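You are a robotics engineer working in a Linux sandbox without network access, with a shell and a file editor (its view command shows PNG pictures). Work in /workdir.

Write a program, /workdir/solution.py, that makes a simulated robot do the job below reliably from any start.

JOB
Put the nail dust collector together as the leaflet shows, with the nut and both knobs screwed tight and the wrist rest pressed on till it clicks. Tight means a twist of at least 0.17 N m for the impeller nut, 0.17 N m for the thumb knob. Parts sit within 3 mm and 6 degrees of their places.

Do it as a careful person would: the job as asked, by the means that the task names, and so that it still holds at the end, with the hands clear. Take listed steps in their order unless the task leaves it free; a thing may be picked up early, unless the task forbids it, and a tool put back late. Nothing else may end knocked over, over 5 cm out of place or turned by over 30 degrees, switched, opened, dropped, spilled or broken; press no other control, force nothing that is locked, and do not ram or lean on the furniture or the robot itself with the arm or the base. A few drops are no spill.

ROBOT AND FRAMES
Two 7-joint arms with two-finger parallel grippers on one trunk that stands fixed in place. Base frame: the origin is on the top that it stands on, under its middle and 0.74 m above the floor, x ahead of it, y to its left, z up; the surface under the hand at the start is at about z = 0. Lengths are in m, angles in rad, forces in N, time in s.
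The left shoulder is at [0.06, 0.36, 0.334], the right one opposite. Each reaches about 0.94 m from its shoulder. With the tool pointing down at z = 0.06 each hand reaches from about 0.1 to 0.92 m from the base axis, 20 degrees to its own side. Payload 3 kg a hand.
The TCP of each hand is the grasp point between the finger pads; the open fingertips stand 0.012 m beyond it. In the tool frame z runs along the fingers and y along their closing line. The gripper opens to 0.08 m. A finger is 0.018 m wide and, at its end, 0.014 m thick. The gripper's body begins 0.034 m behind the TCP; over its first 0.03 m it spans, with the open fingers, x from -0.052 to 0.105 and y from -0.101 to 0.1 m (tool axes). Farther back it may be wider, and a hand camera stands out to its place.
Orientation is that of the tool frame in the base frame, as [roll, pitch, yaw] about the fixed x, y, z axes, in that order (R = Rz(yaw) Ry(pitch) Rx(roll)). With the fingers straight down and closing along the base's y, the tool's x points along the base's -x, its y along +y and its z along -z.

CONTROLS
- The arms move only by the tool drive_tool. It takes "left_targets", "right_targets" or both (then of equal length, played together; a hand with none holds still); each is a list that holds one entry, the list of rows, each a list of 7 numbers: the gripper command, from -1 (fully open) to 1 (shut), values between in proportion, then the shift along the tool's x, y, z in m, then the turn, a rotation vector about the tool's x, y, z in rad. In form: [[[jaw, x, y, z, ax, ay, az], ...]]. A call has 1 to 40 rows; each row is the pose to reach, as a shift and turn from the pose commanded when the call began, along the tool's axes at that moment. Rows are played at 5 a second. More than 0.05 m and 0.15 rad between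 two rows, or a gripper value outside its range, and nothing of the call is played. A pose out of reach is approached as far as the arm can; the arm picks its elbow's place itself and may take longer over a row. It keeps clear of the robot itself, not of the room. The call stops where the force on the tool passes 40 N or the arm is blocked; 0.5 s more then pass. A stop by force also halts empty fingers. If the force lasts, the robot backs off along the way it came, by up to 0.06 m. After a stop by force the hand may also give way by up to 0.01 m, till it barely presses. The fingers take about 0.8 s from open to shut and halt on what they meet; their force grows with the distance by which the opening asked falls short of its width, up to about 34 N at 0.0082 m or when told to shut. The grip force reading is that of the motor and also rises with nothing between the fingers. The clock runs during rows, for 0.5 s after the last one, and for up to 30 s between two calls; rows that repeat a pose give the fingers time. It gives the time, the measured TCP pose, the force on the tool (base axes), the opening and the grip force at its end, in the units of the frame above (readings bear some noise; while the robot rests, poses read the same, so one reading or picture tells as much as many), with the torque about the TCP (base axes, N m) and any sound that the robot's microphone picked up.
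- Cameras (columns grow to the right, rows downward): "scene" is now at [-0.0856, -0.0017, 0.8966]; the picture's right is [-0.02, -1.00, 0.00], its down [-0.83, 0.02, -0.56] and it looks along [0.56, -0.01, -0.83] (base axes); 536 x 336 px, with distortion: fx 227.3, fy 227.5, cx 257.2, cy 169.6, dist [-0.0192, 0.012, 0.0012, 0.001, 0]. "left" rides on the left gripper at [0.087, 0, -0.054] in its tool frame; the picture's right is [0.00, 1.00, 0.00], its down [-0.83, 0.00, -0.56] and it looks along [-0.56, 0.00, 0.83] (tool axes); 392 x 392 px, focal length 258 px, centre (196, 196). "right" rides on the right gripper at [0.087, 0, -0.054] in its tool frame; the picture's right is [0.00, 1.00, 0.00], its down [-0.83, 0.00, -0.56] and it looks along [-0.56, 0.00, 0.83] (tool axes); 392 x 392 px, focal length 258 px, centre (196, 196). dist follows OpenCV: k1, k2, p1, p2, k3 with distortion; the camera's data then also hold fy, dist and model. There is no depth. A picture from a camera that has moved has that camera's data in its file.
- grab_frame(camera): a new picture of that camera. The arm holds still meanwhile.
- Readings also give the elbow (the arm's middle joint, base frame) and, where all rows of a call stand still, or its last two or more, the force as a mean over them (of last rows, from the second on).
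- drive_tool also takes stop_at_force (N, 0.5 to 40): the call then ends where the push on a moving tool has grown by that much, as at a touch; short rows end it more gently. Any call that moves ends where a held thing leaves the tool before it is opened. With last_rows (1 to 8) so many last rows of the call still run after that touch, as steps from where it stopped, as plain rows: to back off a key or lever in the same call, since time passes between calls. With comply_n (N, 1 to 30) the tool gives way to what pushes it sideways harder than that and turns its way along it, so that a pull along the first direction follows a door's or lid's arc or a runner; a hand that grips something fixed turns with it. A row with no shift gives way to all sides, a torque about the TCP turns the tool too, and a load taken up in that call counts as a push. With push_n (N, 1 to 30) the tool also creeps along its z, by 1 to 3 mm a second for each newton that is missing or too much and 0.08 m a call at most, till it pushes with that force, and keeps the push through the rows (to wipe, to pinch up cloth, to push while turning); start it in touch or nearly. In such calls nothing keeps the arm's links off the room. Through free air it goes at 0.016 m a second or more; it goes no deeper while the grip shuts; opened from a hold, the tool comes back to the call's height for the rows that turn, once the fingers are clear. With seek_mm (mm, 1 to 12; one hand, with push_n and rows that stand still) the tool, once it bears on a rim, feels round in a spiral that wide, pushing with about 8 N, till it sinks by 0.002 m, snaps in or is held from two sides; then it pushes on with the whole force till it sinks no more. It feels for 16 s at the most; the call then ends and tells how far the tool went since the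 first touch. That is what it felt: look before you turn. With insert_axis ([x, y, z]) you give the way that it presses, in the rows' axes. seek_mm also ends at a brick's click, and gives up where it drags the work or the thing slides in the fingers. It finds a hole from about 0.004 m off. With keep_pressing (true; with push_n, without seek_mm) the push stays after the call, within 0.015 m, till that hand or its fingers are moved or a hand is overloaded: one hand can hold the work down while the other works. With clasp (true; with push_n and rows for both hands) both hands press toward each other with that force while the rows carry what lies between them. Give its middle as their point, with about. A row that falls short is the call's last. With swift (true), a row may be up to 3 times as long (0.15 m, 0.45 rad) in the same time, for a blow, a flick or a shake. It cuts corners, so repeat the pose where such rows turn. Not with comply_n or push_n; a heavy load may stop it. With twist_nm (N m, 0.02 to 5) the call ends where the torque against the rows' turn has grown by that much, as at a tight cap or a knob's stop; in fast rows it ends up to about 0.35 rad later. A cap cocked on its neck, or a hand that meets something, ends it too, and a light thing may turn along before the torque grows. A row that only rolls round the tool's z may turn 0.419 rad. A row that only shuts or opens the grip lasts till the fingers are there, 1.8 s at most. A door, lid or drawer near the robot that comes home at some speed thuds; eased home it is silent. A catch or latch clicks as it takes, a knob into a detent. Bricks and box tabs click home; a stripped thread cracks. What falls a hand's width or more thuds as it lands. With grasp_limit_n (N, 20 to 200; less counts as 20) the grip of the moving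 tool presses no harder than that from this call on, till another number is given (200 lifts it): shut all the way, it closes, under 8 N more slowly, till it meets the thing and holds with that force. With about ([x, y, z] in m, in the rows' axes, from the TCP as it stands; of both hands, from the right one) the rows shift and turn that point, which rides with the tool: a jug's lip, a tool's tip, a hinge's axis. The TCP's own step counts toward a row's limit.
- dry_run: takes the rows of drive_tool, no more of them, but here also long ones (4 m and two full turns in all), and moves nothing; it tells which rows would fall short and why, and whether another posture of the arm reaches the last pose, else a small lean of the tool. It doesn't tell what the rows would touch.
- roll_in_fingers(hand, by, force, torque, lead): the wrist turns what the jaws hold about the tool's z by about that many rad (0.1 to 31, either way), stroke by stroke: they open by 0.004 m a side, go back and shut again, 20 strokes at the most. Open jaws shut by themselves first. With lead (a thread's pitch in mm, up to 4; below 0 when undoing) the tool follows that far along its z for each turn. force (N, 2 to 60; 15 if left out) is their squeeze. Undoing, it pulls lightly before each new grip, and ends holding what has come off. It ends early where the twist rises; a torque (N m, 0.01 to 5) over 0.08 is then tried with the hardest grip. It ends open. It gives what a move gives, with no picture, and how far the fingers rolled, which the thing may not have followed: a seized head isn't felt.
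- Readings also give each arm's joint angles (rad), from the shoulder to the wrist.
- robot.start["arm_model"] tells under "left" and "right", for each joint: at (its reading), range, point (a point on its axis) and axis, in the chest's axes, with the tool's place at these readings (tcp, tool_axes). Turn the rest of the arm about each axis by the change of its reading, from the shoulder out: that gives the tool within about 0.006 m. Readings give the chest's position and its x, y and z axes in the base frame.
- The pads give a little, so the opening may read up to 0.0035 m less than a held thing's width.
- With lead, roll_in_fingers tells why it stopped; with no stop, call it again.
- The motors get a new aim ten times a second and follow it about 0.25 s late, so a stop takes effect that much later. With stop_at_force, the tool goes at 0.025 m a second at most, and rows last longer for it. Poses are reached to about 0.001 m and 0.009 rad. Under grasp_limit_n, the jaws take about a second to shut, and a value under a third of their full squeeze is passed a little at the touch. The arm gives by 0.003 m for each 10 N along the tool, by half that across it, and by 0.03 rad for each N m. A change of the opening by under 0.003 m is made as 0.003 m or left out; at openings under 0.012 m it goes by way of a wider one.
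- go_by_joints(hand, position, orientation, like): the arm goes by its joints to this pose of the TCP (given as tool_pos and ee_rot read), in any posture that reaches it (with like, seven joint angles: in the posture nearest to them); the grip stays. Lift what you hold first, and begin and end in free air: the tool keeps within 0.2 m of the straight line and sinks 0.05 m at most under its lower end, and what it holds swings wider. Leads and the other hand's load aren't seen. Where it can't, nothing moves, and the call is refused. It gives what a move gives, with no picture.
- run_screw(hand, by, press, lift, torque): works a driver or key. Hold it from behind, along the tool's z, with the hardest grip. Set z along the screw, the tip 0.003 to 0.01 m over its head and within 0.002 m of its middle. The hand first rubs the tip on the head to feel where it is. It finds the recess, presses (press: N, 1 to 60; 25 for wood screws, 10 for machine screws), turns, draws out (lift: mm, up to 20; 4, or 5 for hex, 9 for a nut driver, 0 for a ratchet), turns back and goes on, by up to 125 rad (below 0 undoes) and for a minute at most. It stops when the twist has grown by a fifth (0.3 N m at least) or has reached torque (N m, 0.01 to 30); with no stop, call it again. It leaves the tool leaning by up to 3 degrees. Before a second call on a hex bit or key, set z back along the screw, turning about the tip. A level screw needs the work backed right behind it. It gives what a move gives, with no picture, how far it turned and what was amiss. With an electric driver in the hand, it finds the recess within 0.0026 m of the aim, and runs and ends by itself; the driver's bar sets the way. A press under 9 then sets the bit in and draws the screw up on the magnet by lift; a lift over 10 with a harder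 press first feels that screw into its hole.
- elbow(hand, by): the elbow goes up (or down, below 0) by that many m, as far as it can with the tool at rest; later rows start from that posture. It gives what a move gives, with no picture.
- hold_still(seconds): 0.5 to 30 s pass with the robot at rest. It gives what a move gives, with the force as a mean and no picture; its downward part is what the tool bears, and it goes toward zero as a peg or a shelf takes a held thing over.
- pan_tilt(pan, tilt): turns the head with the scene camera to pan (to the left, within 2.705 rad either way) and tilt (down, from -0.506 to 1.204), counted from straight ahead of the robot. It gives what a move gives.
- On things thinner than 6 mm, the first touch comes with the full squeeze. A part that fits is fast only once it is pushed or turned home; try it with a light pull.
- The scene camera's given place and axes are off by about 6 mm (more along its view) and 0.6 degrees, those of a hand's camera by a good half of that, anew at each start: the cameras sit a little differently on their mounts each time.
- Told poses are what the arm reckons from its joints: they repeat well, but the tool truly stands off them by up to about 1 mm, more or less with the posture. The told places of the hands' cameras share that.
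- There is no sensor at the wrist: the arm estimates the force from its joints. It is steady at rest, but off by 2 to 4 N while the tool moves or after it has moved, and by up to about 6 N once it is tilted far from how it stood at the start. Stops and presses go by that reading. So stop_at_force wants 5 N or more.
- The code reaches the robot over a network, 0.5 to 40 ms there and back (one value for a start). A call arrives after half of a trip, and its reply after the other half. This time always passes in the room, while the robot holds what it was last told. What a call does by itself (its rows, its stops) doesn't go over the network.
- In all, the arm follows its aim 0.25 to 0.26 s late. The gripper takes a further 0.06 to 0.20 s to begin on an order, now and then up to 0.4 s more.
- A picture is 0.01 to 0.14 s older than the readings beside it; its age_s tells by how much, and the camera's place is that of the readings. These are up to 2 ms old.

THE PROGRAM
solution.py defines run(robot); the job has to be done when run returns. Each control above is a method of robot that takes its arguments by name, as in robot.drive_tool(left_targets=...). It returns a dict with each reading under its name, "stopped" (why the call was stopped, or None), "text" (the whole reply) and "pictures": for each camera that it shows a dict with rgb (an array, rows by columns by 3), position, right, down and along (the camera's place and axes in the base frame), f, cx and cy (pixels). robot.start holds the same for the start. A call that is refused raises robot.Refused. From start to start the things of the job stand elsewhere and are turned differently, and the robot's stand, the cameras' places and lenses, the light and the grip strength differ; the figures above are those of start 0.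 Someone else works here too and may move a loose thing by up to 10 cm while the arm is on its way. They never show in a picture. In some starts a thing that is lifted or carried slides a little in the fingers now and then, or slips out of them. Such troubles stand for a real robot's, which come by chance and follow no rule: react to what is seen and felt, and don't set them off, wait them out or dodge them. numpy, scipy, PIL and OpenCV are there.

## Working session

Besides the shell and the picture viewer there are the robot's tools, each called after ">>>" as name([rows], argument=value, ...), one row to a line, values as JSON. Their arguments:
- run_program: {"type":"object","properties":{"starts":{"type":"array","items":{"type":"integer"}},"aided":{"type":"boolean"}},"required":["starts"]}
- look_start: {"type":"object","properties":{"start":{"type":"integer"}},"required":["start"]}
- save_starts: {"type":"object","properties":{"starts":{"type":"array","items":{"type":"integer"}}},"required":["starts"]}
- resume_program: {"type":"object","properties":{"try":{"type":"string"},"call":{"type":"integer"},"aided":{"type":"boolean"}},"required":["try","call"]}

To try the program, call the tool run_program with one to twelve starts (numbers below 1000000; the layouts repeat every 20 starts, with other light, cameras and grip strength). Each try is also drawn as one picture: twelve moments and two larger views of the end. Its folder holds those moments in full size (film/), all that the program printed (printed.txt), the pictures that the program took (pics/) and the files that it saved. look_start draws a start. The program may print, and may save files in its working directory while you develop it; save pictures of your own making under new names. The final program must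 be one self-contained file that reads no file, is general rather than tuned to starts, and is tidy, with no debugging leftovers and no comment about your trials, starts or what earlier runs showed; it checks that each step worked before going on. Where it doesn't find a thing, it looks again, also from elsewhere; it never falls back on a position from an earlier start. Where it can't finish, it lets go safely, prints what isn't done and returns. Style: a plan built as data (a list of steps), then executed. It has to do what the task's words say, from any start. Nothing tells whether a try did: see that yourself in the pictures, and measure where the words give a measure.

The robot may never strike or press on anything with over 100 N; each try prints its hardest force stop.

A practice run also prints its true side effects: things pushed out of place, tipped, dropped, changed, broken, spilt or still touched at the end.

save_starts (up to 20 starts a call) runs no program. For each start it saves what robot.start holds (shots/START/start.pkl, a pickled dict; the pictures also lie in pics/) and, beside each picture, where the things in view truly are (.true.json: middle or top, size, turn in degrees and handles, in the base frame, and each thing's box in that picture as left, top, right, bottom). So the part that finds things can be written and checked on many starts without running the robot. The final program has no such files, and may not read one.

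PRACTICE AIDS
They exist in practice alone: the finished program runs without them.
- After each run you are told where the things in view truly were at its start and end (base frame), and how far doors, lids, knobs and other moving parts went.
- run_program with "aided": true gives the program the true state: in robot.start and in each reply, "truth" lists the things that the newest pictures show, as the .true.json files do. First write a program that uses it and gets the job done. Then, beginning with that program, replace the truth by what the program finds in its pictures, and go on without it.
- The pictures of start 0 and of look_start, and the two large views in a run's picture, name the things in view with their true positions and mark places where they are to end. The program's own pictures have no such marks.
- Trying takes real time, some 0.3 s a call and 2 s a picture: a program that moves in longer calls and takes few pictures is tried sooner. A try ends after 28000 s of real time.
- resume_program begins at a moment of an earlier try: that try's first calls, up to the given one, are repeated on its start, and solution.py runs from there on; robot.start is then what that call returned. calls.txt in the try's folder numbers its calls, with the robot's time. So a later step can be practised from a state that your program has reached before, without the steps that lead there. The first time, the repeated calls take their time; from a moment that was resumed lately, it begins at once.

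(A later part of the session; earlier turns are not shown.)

```bash
cd /workdir && sed -n 361,700p src/5_job.py; cat dev/layer.py dev/lg.py
```

```text
        arm.home, arm.lost_at = arm.pose, None
        self.loose = [thing for thing in self.loose if part.distance(thing.middle) > 8]
        arm.move(shift(z=30) @ arm.aim)

    def move_clear(self, arm, part):
        """Take a hemmed-in nut or knob anyhow and lay it in the open; gives it as it lies there."""
        heights = apply(part.pose, part.kind.shape.points)[:, 2]
        foot = shift(*part.middle[:2], heights.min()) @ turn(z=heading(self.housing.pose))
        options = []
        for spin, lean, aside, tips in itertools.product(
                ALL_ROUND, LEANS[:7], (0, 4, -4), np.arange(3, np.ptp(heights) - 7, 4)):
            pads = shift(aside, 0, tips + 8 * np.cos(lean) + 9 * abs(np.sin(lean)))
            grip = spin @ pads @ DOWN @ turn(y=lean) @ shift(z=-4)
            options.append((2 * abs(lean) + (abs(aside) + tips) / 4, foot @ grip, 46, grip))
        choice = self.choose(arm, options, self.things(but=part))
        if choice is None:
            raise Setback(f'there is no room to grip the {part.kind.name}')
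        pose, grip = choice
        options = [option for place in self.open_places(part.kind, part.middle) for option in
                   self.placings(arm, Thing(SMALL, inv(grip)), place, 46, ALL_ROUND)]
        choice = self.choose(arm, options, self.things(but=part))
        if choice is None:
            raise Setback(f'there is no room to lay the {part.kind.name} down')
        self.travel(arm, pose @ shift(z=-45), but=part)
        self.reach_round(arm, part, pose, 46)
        arm.shut()
        if arm.opening < 8:
            raise Setback(f'the {part.kind.name} is not where it was')
        arm.load, arm.width = Thing(part.kind, inv(arm.pose) @ part.pose), arm.opening
        self.lift(arm, part)
        arm.home, place = choice
        self.put_down(arm)
        return Thing(SMALL, place)

    def put_down(self, arm):
        """Lower the load at its home till it stands, and let go."""
        self.travel(arm, shift(z=30) @ arm.home)
        arm.feel(shift(z=-12) @ arm.home)
        arm.move(shift(z=0.5) @ arm.aim)
        arm.open_to(arm.opening + PLAY)
        arm.move(arm.aim @ shift(z=-40))

    def plan_passing(self, giver, load, opening):
        """The giver's pose for passing a load, and the taker's with the spin and grip; or None."""
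        taker, kind = self.other(giver), load.kind
        place = shift(560, 0, 200) @ turn(x=-taker.sign * np.pi / 2)
        options = [(cost + 2 * tilt(pose @ DOWN) + 2 * (1 - pose[2, 0]), pose, opening, pose)
                   for cost, pose, *_ in self.placings(giver, load, place, opening, ALL_ROUND)]
        grips = self.grips(kind, kind.grip.pinch, LEANS[:5])

        def taking(giving):
            ways = [(giving @ load.pose @ spin @ grip.pose @ shift(z=-1.5), spin, grip)
                    for grip in grips if not grip.bank for spin in kind.spins]
            return self.choose(
                taker, [(abs(grip.lean) + 0.02 * abs(grip.along)
                         + 0.3 * abs(taker.roll(pose) - np.mean(taker.roll_range)),
                         pose, grip.opening + 6, (spin, grip)) for pose, spin, grip in ways],
                self.things() + [Thing(hand(round(opening)), giving)])

        choice = self.choose(giver, options, self.things(), taking)
        return choice and (choice[0], taking(choice[0])[1])

    def hand_over(self, giver):
        """Pass a part to the other hand, which takes it as it is fitted; gives that arm."""
        taker, kind = self.other(giver), giver.load.kind
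        plan = self.plan_passing(giver, giver.load, giver.opening)
        if plan is None:
            raise Setback(f'there is no room to hand the {kind.name} over')
        giving, (spin, grip) = plan
        self.travel(giver, giving)
        giver.check_load()
        part = Thing(kind, giver.pose @ giver.load.pose @ spin)
        pose = part.pose @ grip.pose @ shift(z=-1.5)
        taker.open_to(grip.opening + 6)
        self.travel(taker, pose @ shift(z=-120))
        try:
            taker.move(pose @ shift(z=-30))
            if taker.creep(pose, pose[:3, 2]) and norm(taker.pose[:3, 3] - pose[:3, 3]) > 3:
                raise Setback(f'the hands met while passing the {kind.name}')
            self.grasp(taker, part, grip)
        except Setback:
            taker.move(pose @ shift(z=-120))
            self.park(taker)
            raise
        taker.home = None
        giver.open_to(giver.opening + 2 * PLAY)
        giver.move(giver.aim @ shift(z=-100))
        self.park(giver)
        return taker

    def stand_up(self, arm):
        """Stand the part that an arm holds upright in a free place; gives it as it stands."""
        kind, choice = arm.load.kind, self.shelving(arm, arm.load)
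        if choice is None:
            raise Setback(f'there is no room to stand the {kind.name} up')
        arm.home, place = choice
        self.put_down(arm)
        return Thing(SMALL if kind.small else kind, place)

    def fetch(self, kind):
        """Gives the arm that holds a part of this kind ready to go on."""
        hint = None
        for _ in range(4):
            arm, part, views = self.find(kind, hint)
            choice = self.plan_grasp(arm, part)
            if choice is None and not kind.small:
                raise Setback(f'there is no room to grip the {kind.name}')
            if choice is None:
                hint = self.move_clear(arm, part)
                continue
            spin, grip = choice[1]
            self.pick(arm, part, views, spin, grip)
            if grip.pinch is not kind.grip.pinch:
                arm = self.hand_over(arm)
            elif grip.lean == 0 and (tilt(part.pose) < 1e-3 or not kind.small):
                return arm
            hint = self.stand_up(arm)
        raise Setback(f'the {kind.name} will not stand upright')

    def let_go(self):
        """Put down whatever is held, and take the hands out of the way."""
        for arm in sorted(self.arms.values(), key=lambda arm: arm.load is not None):
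            for attempt in range(4):
                try:
                    arm.back_off()
                    if attempt > 1:
                        arm.untangle()
                    if arm.load and arm.home is None:
                        self.stand_up(arm)
                    elif arm.load:
                        self.put_down(arm)
                    self.park(arm)
                    break
                except Setback as setback:
                    print(f'while letting go: {setback}')


# ---------------------------------------------------------------- fitting the parts

class Assembly(Handler):
    """Setting the parts on their seats, making them fast and checking them."""

    def __init__(self, robot):
        super().__init__(robot)
        self.calibrated = False
        self.outlooks = itertools.cycle(STATIONS)
        self.offered = False        # whether the part of the step in hand has been over its seat

    def insert(self, arm, step):
        """Set the load on its seat and let go; gives the part as it then stands."""
        kind, depth, self.offered = step.kind, step.entry - step.rests, True
        place = self.housing.pose @ shift(*step.seat[:2], step.rests + 2)
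        options = self.placings(arm, arm.load, place, arm.opening + 8, kind.spins)
        choice = self.choose(arm, options, self.things())
        if choice is None:
            raise Setback(f'there is no room to set the {kind.name} on its seat')
        seat = inv(self.housing.pose) @ shift(z=-2) @ choice[0] @ arm.load.pose

        def holding(x=0.0, y=0.0, z=0.0):
            """The pose of the tool that has the load this far off its seat."""
            return shift(x, y, z) @ self.housing.pose @ seat @ inv(arm.load.pose)

        def off_seat():
            return arm.pose[:3, 3] - holding()[:3, 3]

        self.travel(arm, holding(z=depth + 20))
        view = arm.check_load()
        if fit(self.housing, [view], self.assembled(), reaches=()).support < 0.7 * SEEN:
            self.sight(arm)
            self.travel(arm, holding(z=depth + 20))
        offsets = np.mgrid[-3:3.1:0.2, -3:3.1:0.2].reshape(2, -1).T
        chances, gaps = np.exp(-norm(offsets, axis=1) ** 2 / 2), (10, 6, 3, 1, 0)
        sunk = min(depth / 2, 5)
        for _ in range(24):
            touched = (arm.creep(holding(*offsets[chances.argmax()], depth + 1.5), (0, 0, -1), gaps)
                       or arm.feel(shift(z=-9 - off_seat()[2]) @ arm.aim, step=1.5))
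            if off_seat()[2] > sunk:
                arm.check_load()
            *aside, height = off_seat()
            if not touched or height < -4:
                raise Setback(f'the {kind.name} missed its seat')
            if height <= sunk:
                part = Thing(kind, arm.pose @ arm.load.pose)
                arm.open_to(arm.opening + 8)
                return part
            chances *= 1 - 0.85 * np.exp(-(norm(offsets - aside, axis=1) / 0.65) ** 4)
            arm.move(shift(z=max(depth + 4.5 - height, 7)) @ arm.aim)
            gaps = (2, 1, 0)
        raise Setback(f'the {kind.name} does not find its seat')

    def look_at_seat(self, arm, step):
        """Gives the step's part if it is seen to have entered its seat, else None."""
        kind = step.kind
        arm.back_off()
        arm.open_to(80)
        views, others = self.sight(arm), self.things()
        guesses = [Thing(kind, self.housing.pose @ shift(*step.seat[:2], height))
                   for height in (step.seat[2], step.rests, step.entry)]
        guesses = [way for guess in guesses for way in ways_up(guess, kind)]
        part = best_fit(guesses, views, others, reaches=COARSE[1:])
        part = levelled(polished(part, views, others), views, others)
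        off = inv(self.housing.pose @ shift(*step.seat)) @ part.pose
        in_line = (norm(apply(off, kind.shape.middle)[:2]) < 2.5 and tilt(off) < 0.1
                   and abs(heading(off)) * (kind.turns > 0) < 0.08)
        entered = step.seat[2] - 3 < part.pose[2, 3] < step.rests + 2
        return part if part.support > 0.9 * SEEN and in_line and entered else None

    def carry_out(self, step):
        """Do a step, going on from wherever it has come to."""
        if not self.calibrated:
            self.survey_for_parts(next(self.outlooks))
            for arm in self.arms.values():
                self.calibrate(arm)
            self.calibrated = True
        part = None
        if self.offered:
            self.survey_for_parts(STATIONS[0])
            arm = self.arm_for(apply(self.housing.pose, step.seat))
            part = self.look_at_seat(arm, step)
        if part is None:
            arm = self.fetch(step.kind)
            part = self.insert(arm, step)
        if step.fasten:
            step.fasten(self, arm, step, part)
        part = self.look_at_seat(arm, step)
        if part is None or part.pose[2, 3] > step.seat[2] + 2:
            raise Setback(f'the {step.kind.name} does not sit as it should')
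        self.fitted.append(Thing(step.kind, shift(*step.seat)))

    def begin(self, steps):
        """Make ready for the first of the steps that remain."""
        self.steps, self.offered, self.setbacks = steps, False, 0
        for arm in self.arms.values():
            arm.lost_at, arm.sounds = None, []


PITCH = 1.0                     # of the threads
TIGHT, FIRM = 0.2, 0.4          # N m; the twist that shows a screw is tight, and the most it gets


def screw_tight(job, arm, step, part):
    """Turn a nut or knob down till the wrist feels it tight, and then give it a firm stroke."""
    kind, width = step.kind, step.kind.grip.pinch.width

    def grip_at(xy, height):
        upright = shift(*xy, max(height, step.seat[2] + 0.5)) @ turn(z=heading(arm.aim @ DOWN))
        return upright @ kind.grip.pose

    pose = grip_at(apply(part.pose, [0, 0, 5])[:2], part.pose[2, 3])
    if norm(arm.pose[:3, 3] - pose[:3, 3]) > 15:
        arm.open_to(kind.grip.opening)
        job.travel(arm, shift(z=30) @ pose)
    if arm.creep(pose, (0, 0, -1), gaps=(0,)) and arm.pose[2, 3] > pose[2, 3] + 3:
        raise Setback(f'the fingers met something on their way to the {kind.name}')
    for turned in np.arange(0, 60, 12):
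        if arm.roll_in_fingers(width, by=12, force=15, torque=TIGHT, lead=PITCH):
            arm.roll_in_fingers(width, by=1, force=60, torque=FIRM)
            return
        arm.move(grip_at(arm.aim[:2, 3], part.pose[2, 3] - PITCH * (turned + 12) / (2 * np.pi)))
    raise Setback(f'the {kind.name} does not get tight')


def press_home(job, arm, step, part):
    """Press on a part with shut fingers, harder and harder, till it clicks."""
    for along in (0, 35, -35):
        arm.back_off()
        arm.shut()
        top = job.housing.pose @ shift(*step.seat) @ shift(along, 0, 2 * step.kind.shape.middle[2])
        pose = min((top @ spin @ DOWN @ shift(z=-12) for spin in step.kind.spins),
                   key=lambda pose: abs(arm.roll(pose) - np.mean(arm.roll_range)))
        job.travel(arm, shift(z=18) @ pose)
        if not arm.feel(shift(z=-5) @ pose):
            raise Setback(f'the {step.kind.name} is not where it was')
        for force in (14, 20, 25, 30):
            arm.drive([arm.aim] * 8, push_n=force)
            if any(word in sound for sound in arm.sounds for word in ('snap', 'click')):
                return
    raise Setback(f'the {step.kind.name} does not click')


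# ---------------------------------------------------------------- the plan

@dataclass
class Step:
    name: str
    kind: Kind
    seat: tuple                 # where the part belongs, in the housing's frame
    entry: float                # the height at which it meets the rim of its seat
    rests: float                # the height at which it is let go, before it is made fast
    fasten: Optional[Callable] = None


PLAN = [
    Step('impeller on the shaft', IMPELLER, (0, 0, 16), entry=47, rests=16),
    Step('impeller nut tight', NUT, (0, 0, 36), entry=47, rests=42, fasten=screw_tight),
    Step('filter in its pocket', FILTER, (0, 0, 54), entry=60, rests=54),
    Step('grille over the studs', GRILLE, (0, 0, 60), entry=75, rests=60),
    Step('first knob tight', KNOB, (STUD, 0, 64), entry=75, rests=70, fasten=screw_tight),
    Step('second knob tight', KNOB, (-STUD, 0, 64), entry=75, rests=70, fasten=screw_tight),
    Step('wrist rest clicked on', REST, (0, PEG_Y, 60), entry=68, rests=62.5, fasten=press_home),
]
TRIES = 8


def run(robot):
    job = Assembly(robot)
    for number, step in enumerate(PLAN):
        job.begin(PLAN[number:])
        while job.setbacks < TRIES:
            try:
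                job.carry_out(step)
                break
            except Setback as setback:
                print(f'{step.name}: {setback}')
                job.setbacks += 1
                job.let_go()
        else:
            print('Not done: ' + ', '.join(step.name for step in PLAN[number:]))
            return
    job.let_go()
    print('The dust collector is put together.')


# ================= practice-only logging layer =================
import pickle as _pk, time as _time, traceback as _tb
np.set_printoptions(precision=2, suppress=True, linewidth=250)
_LOG = open('log.txt', 'w', buffering=1)
_S = dict(n=0, t=0, pics=0, truth={}, depth=0, eps=[], job=None)
def _log(*a): print(f"[{_S['n']:4} {_S['t']:6.1f}]", *a, file=_LOG)
def _p(T): return f"({T[0,3]:.1f} {T[1,3]:.1f} {T[2,3]:.1f} h{np.degrees(heading(T)):.1f} t{np.degrees(tilt(T)):.1f})"
def _th(t): return 'None' if t is None else f"{t.kind.name}{_p(t.pose)} mid{np.round(t.middle,1)} sup{t.support:.2f} sc{t.score:.2f}"
class _Robot:
    def __init__(s, r): s._r = r; s.start = r.start; s.Refused = r.Refused
    def __getattr__(s, name):
        f = getattr(s._r, name)
        def call(**kw):
            _S['n'] += 1
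            try: r = f(**kw)
            except s.Refused as e:
                _log('   REFUSED', name, str(e)[:300]); raise
            _S['t'] = r.get('t', _S['t'])
            if name == 'grab_frame':
                _S['pics'] += 1; _S['last_truth'] = r.get('truth') or []
                return r
            if name == 'dry_run':
                if 'every row' not in r['text']: _log('   DRY', r['text'][:260])
                return r
            _S['grip'] = max(r.get('right_grip_force', 0), _S.get('grip', 0))
            h = kw.get('hand') or ('left' if 'left_targets' in kw else 'right')
            extra = [l for l in r['text'].split('\n') if not l.startswith(('t:', 'left_', 'right_', 'chest', 'head', 'left joints', 'right joints'))]
            o = {k: v for k, v in kw.items() if 'targets' not in k and k != 'hand'}
            if h + '_tool_pos' in r:
                R = Rotation.from_euler('xyz', r[h + '_ee_rot']).as_matrix(); T = frame(1000 * np.array(r[h + '_tool_pos']), R)
                pred = _S['job'].arms[h].roll(T) if _S['job'] else 0
                _log(f"   {name[:5]} {h[0]} n{len(kw.get(h + '_targets', [[]])[0])} {o or ''} {_p(T @ DOWN)} f{r[h + '_ft_force']} m{r[h + '_moment']} w{1000 * r[h + '_gripper_width']:.1f} q5-7{r[h + '_joint angles'][4:]}~{pred:.2f} e{norm(_S['job'].arms[h].posture(T)[1] - 1000 * np.array(r[h + '_elbow'])):.0f}", ' | '.join(e[:(200 if name == 'drive_tool' else 400)] for e in extra))
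            return r
        return call
_vinit = View.__init__
def _view(s, picture, arm):
    _vinit(s, picture, arm); s.index = _S['pics']; s.call = _S['n']; s.tool = arm.pose; s.opening = arm.opening; s.truth = _S.get('last_truth')
    s.load = arm.load and (arm.load.kind.name, arm.load.pose)
View.__init__ = _view
def _pack(x):
    if isinstance(x, View): return dict(view=x.index, side=x.arm.side, tool=x.tool, opening=x.opening, mount=x.arm.mount, eye=x.arm.eye, load=x.load, own=np.array_equal(x.told, x.arm.eye), truth=x.truth)
    if isinstance(x, Thing): return dict(thing=x.kind.name, pose=x.pose, support=x.support, score=x.score, seen_from=x.seen_from)
    if isinstance(x, Kind): return dict(kind=x.name)
    if isinstance(x, Arm): return dict(arm=x.side, load=_pack(x.load))
    if isinstance(x, Step): return dict(step=PLAN.index(x))
    if isinstance(x, (list, tuple)): return [_pack(y) for y in x]
    return x if isinstance(x, (np.ndarray, float, int, str, bool, type(None))) else None
def _truth(kind):
    key = {'nut': 'impeller nut', 'knob': 'thumb knob', 'impeller': 'fan impeller', 'nut or knob': ' '}.get(kind.name, kind.name)
    return [(t['centre'], t['yaw'], t['tilt']) for t in _S.get('last_truth') or [] if key in t['name'] and 'board' not in t['name']]
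_fit, _best, _shade, _look = fit, best_fit, shade, Bench.look_round
def fit(guess, views, *a, **k):
    t = _fit(guess, views, *a, **k)
    if not _S['depth']: _log('  fit', [v.index for v in views], _th(t), 'truth', _truth(t.kind))
    return t
def best_fit(guesses, views, *a, **k):
    _S['depth'] += 1; t0 = _time.process_time()
    try: all_ = sorted((_fit(g, views, *a, **k) for g in guesses), key=lambda t: -t.score)
    finally: _S['depth'] -= 1
    t = all_[0]; rest = [x for x in all_ if norm(x.middle - t.middle) > 2 or abs(x.pose[:3, 2] @ t.pose[:3, 2]) < 0.97 or x.pose[:3, 2] @ t.pose[:3, 2] < 0 or (t.kind.turns and abs(x.pose[:3, 0] @ t.pose[:3, 0]) < 0.9)]
    if not _S.get('quiet'): _log('  best', [v.index for v in views], _th(t), '| next', rest and f'sup{rest[0].support:.2f} sc{rest[0].score:.0f} t{np.degrees(tilt(rest[0].pose)):.0f}', f'{_time.process_time() - t0:.1f}s', 'truth', _truth(t.kind))
    return t
def shade(t, *a):
    v = _shade(t, *a); _log('  shade', t.kind.name, np.round(t.middle), f'{v:.2f}'); return v
def _wrap(cls, name, show=None):
    f = getattr(cls, name)
    def g(s, *a, **k):
        _S['job'] = s; _log(name, *[getattr(x, 'side', None) or getattr(x, 'name', None) or (_th(x) if isinstance(x, Thing) else x.kind.name if isinstance(x, Step) else '') for x in a])
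        ep = dict(name=name, call=_S['n'], args=_pack(a), things=_pack(s.things()), fitted=_pack(s.fitted), first=_S['pics'] + 1)
        try:
            r = f(s, *a, **k); ep['result'] = _pack(r)
        except Setback as e:
            if not getattr(e, 'logged', 0): _log('SETBACK', e); e.logged = 1
            raise
        finally:
            ep['views'] = [v for v in _S.get('views', []) if v['view'] >= ep['first']]; _S['eps'].append(ep)
        if show: _log(' ->', name, show(s, a, r))
        return r
    setattr(cls, name, g)
_alook = Arm.look
def _armlook(s):
    v = _alook(s); _S.setdefault('views', []).append(_pack(v)); return v
Arm.look = _armlook
_wrap(Bench, 'survey', lambda s, a, r: '; '.join(f'{t.kind.name}{np.round(t.middle)} {t.score:.2f}' for t in s.loose + s.doubtful).replace('nut or knob', 'S'))
_wrap(Bench, 'calibrate', lambda s, a, r: f'{a[0].mount[:3,3]} {1000*rotvec(a[0].mount)}')
_wrap(Bench, 'identify', lambda s, a, r: _th(r))
_wrap(Bench, 'measure_housing')
_wrap(Assembly, 'pick', lambda s, a, r: f'load {_p(a[0].load.pose @ DOWN)} pinch {a[1].kind.pinches.index(a[4].pinch)} lean {np.degrees(a[4].lean):.0f} bank {a[4].bank} along {a[4].along}')
_acheck = Arm.check_load
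def _check(arm):
    was = arm.load.pose; _S['depth'] += 1; _S['quiet'] = 1
    try: v = _acheck(arm)
    finally: _S['depth'] -= 1; _S['quiet'] = 0
    T = [apply(inv(arm.pose), 1000 * np.array(t[0])) - arm.load.middle for t in _truth(arm.load.kind)]
    _log(' -> check_load', v.index, f'{arm.load.pose[2, 3] - was[2, 3]:+.1f}', _p(arm.load.pose @ DOWN), f'sup{arm.load.support:.2f}', *[f'trueoff {np.round(t, 1)}' for t in T if norm(t) < 30])
    return v
Arm.check_load = _check
_wrap(Assembly, 'insert', lambda s, a, r: f"{r.kind.name} after {_S['n'] - _S['eps'][-1]['call']} calls, off {(r.pose[:3, 3] - apply(s.housing.pose, [*a[1].seat[:2], a[1].rests])) @ a[0].pose[:3, :3]} grip {_S.get('grip')}")
_wrap(Assembly, 'look_at_seat', lambda s, a, r: _th(r))
for _n in ('move_clear', 'sight', 'hand_over', 'stand_up', 'put_down', 'carry_out', 'let_go'): _wrap(Assembly, _n)
_run = run
def run(robot):
    try: _run(_Robot(robot))
    except Exception:
        _log('CRASH', _tb.format_exc()); raise
    finally:
        _log('END cpu', _time.process_time()); _pk.dump(_S['eps'], open('episodes.pkl', 'wb'))
import sys,re
run=sys.argv[1]; a,b=(int(sys.argv[2]),int(sys.argv[3])) if len(sys.argv)>3 else (0,99999); mode=sys.argv[4] if len(sys.argv)>4 else 'brief'
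for l in open(f'runs/{run}/log.txt'):
    m=re.match(r'\[\s*(\d+)\s+([\d.]+)\] (.*)',l)
    if not m: print(l.rstrip()[:200]); continue
    n,t,x=int(m[1]),m[2],m[3]
    if not a<=n<=b: continue
    x=x.replace("{'stop_at_force': 7}","F").replace('the force on the tool changed by as much as was asked','TOUCH').replace('; the commanded pose','').replace(' hand)',')')
    x=re.sub(r'TOUCH.*','TOUCH',x); x=re.sub(r'mid\[[^]]*\] ','',x) if 'all' not in mode else x
    move=x.startswith('   ')
    if mode=='steps':
        if not re.match(r'carry_out|RESULT| -> pick|   DRY|   go_by|INJECT|SETBACK|CRASH|END|hand_over|move_clear|stand_up| -> insert| -> look_at| -> ident| -> check|   REF',x): continue
    elif mode=='brief':
        if (move and x.strip().startswith('drive') and '|' not in x and 'TOUCH' not in x) or x.startswith(('measure','  shade',' -> inspect','check_load',' -> survey','survey','look_at','  fit')) or 'leaflet' in x: continue
    if move and 'all' not in mode: x=re.sub(r'q5-7\[[^]]*\]\S* ','',x); x=x.replace('drive ','').replace(', ',' ')
    print(n,t.split('.')[0],x.strip()[:250])
```

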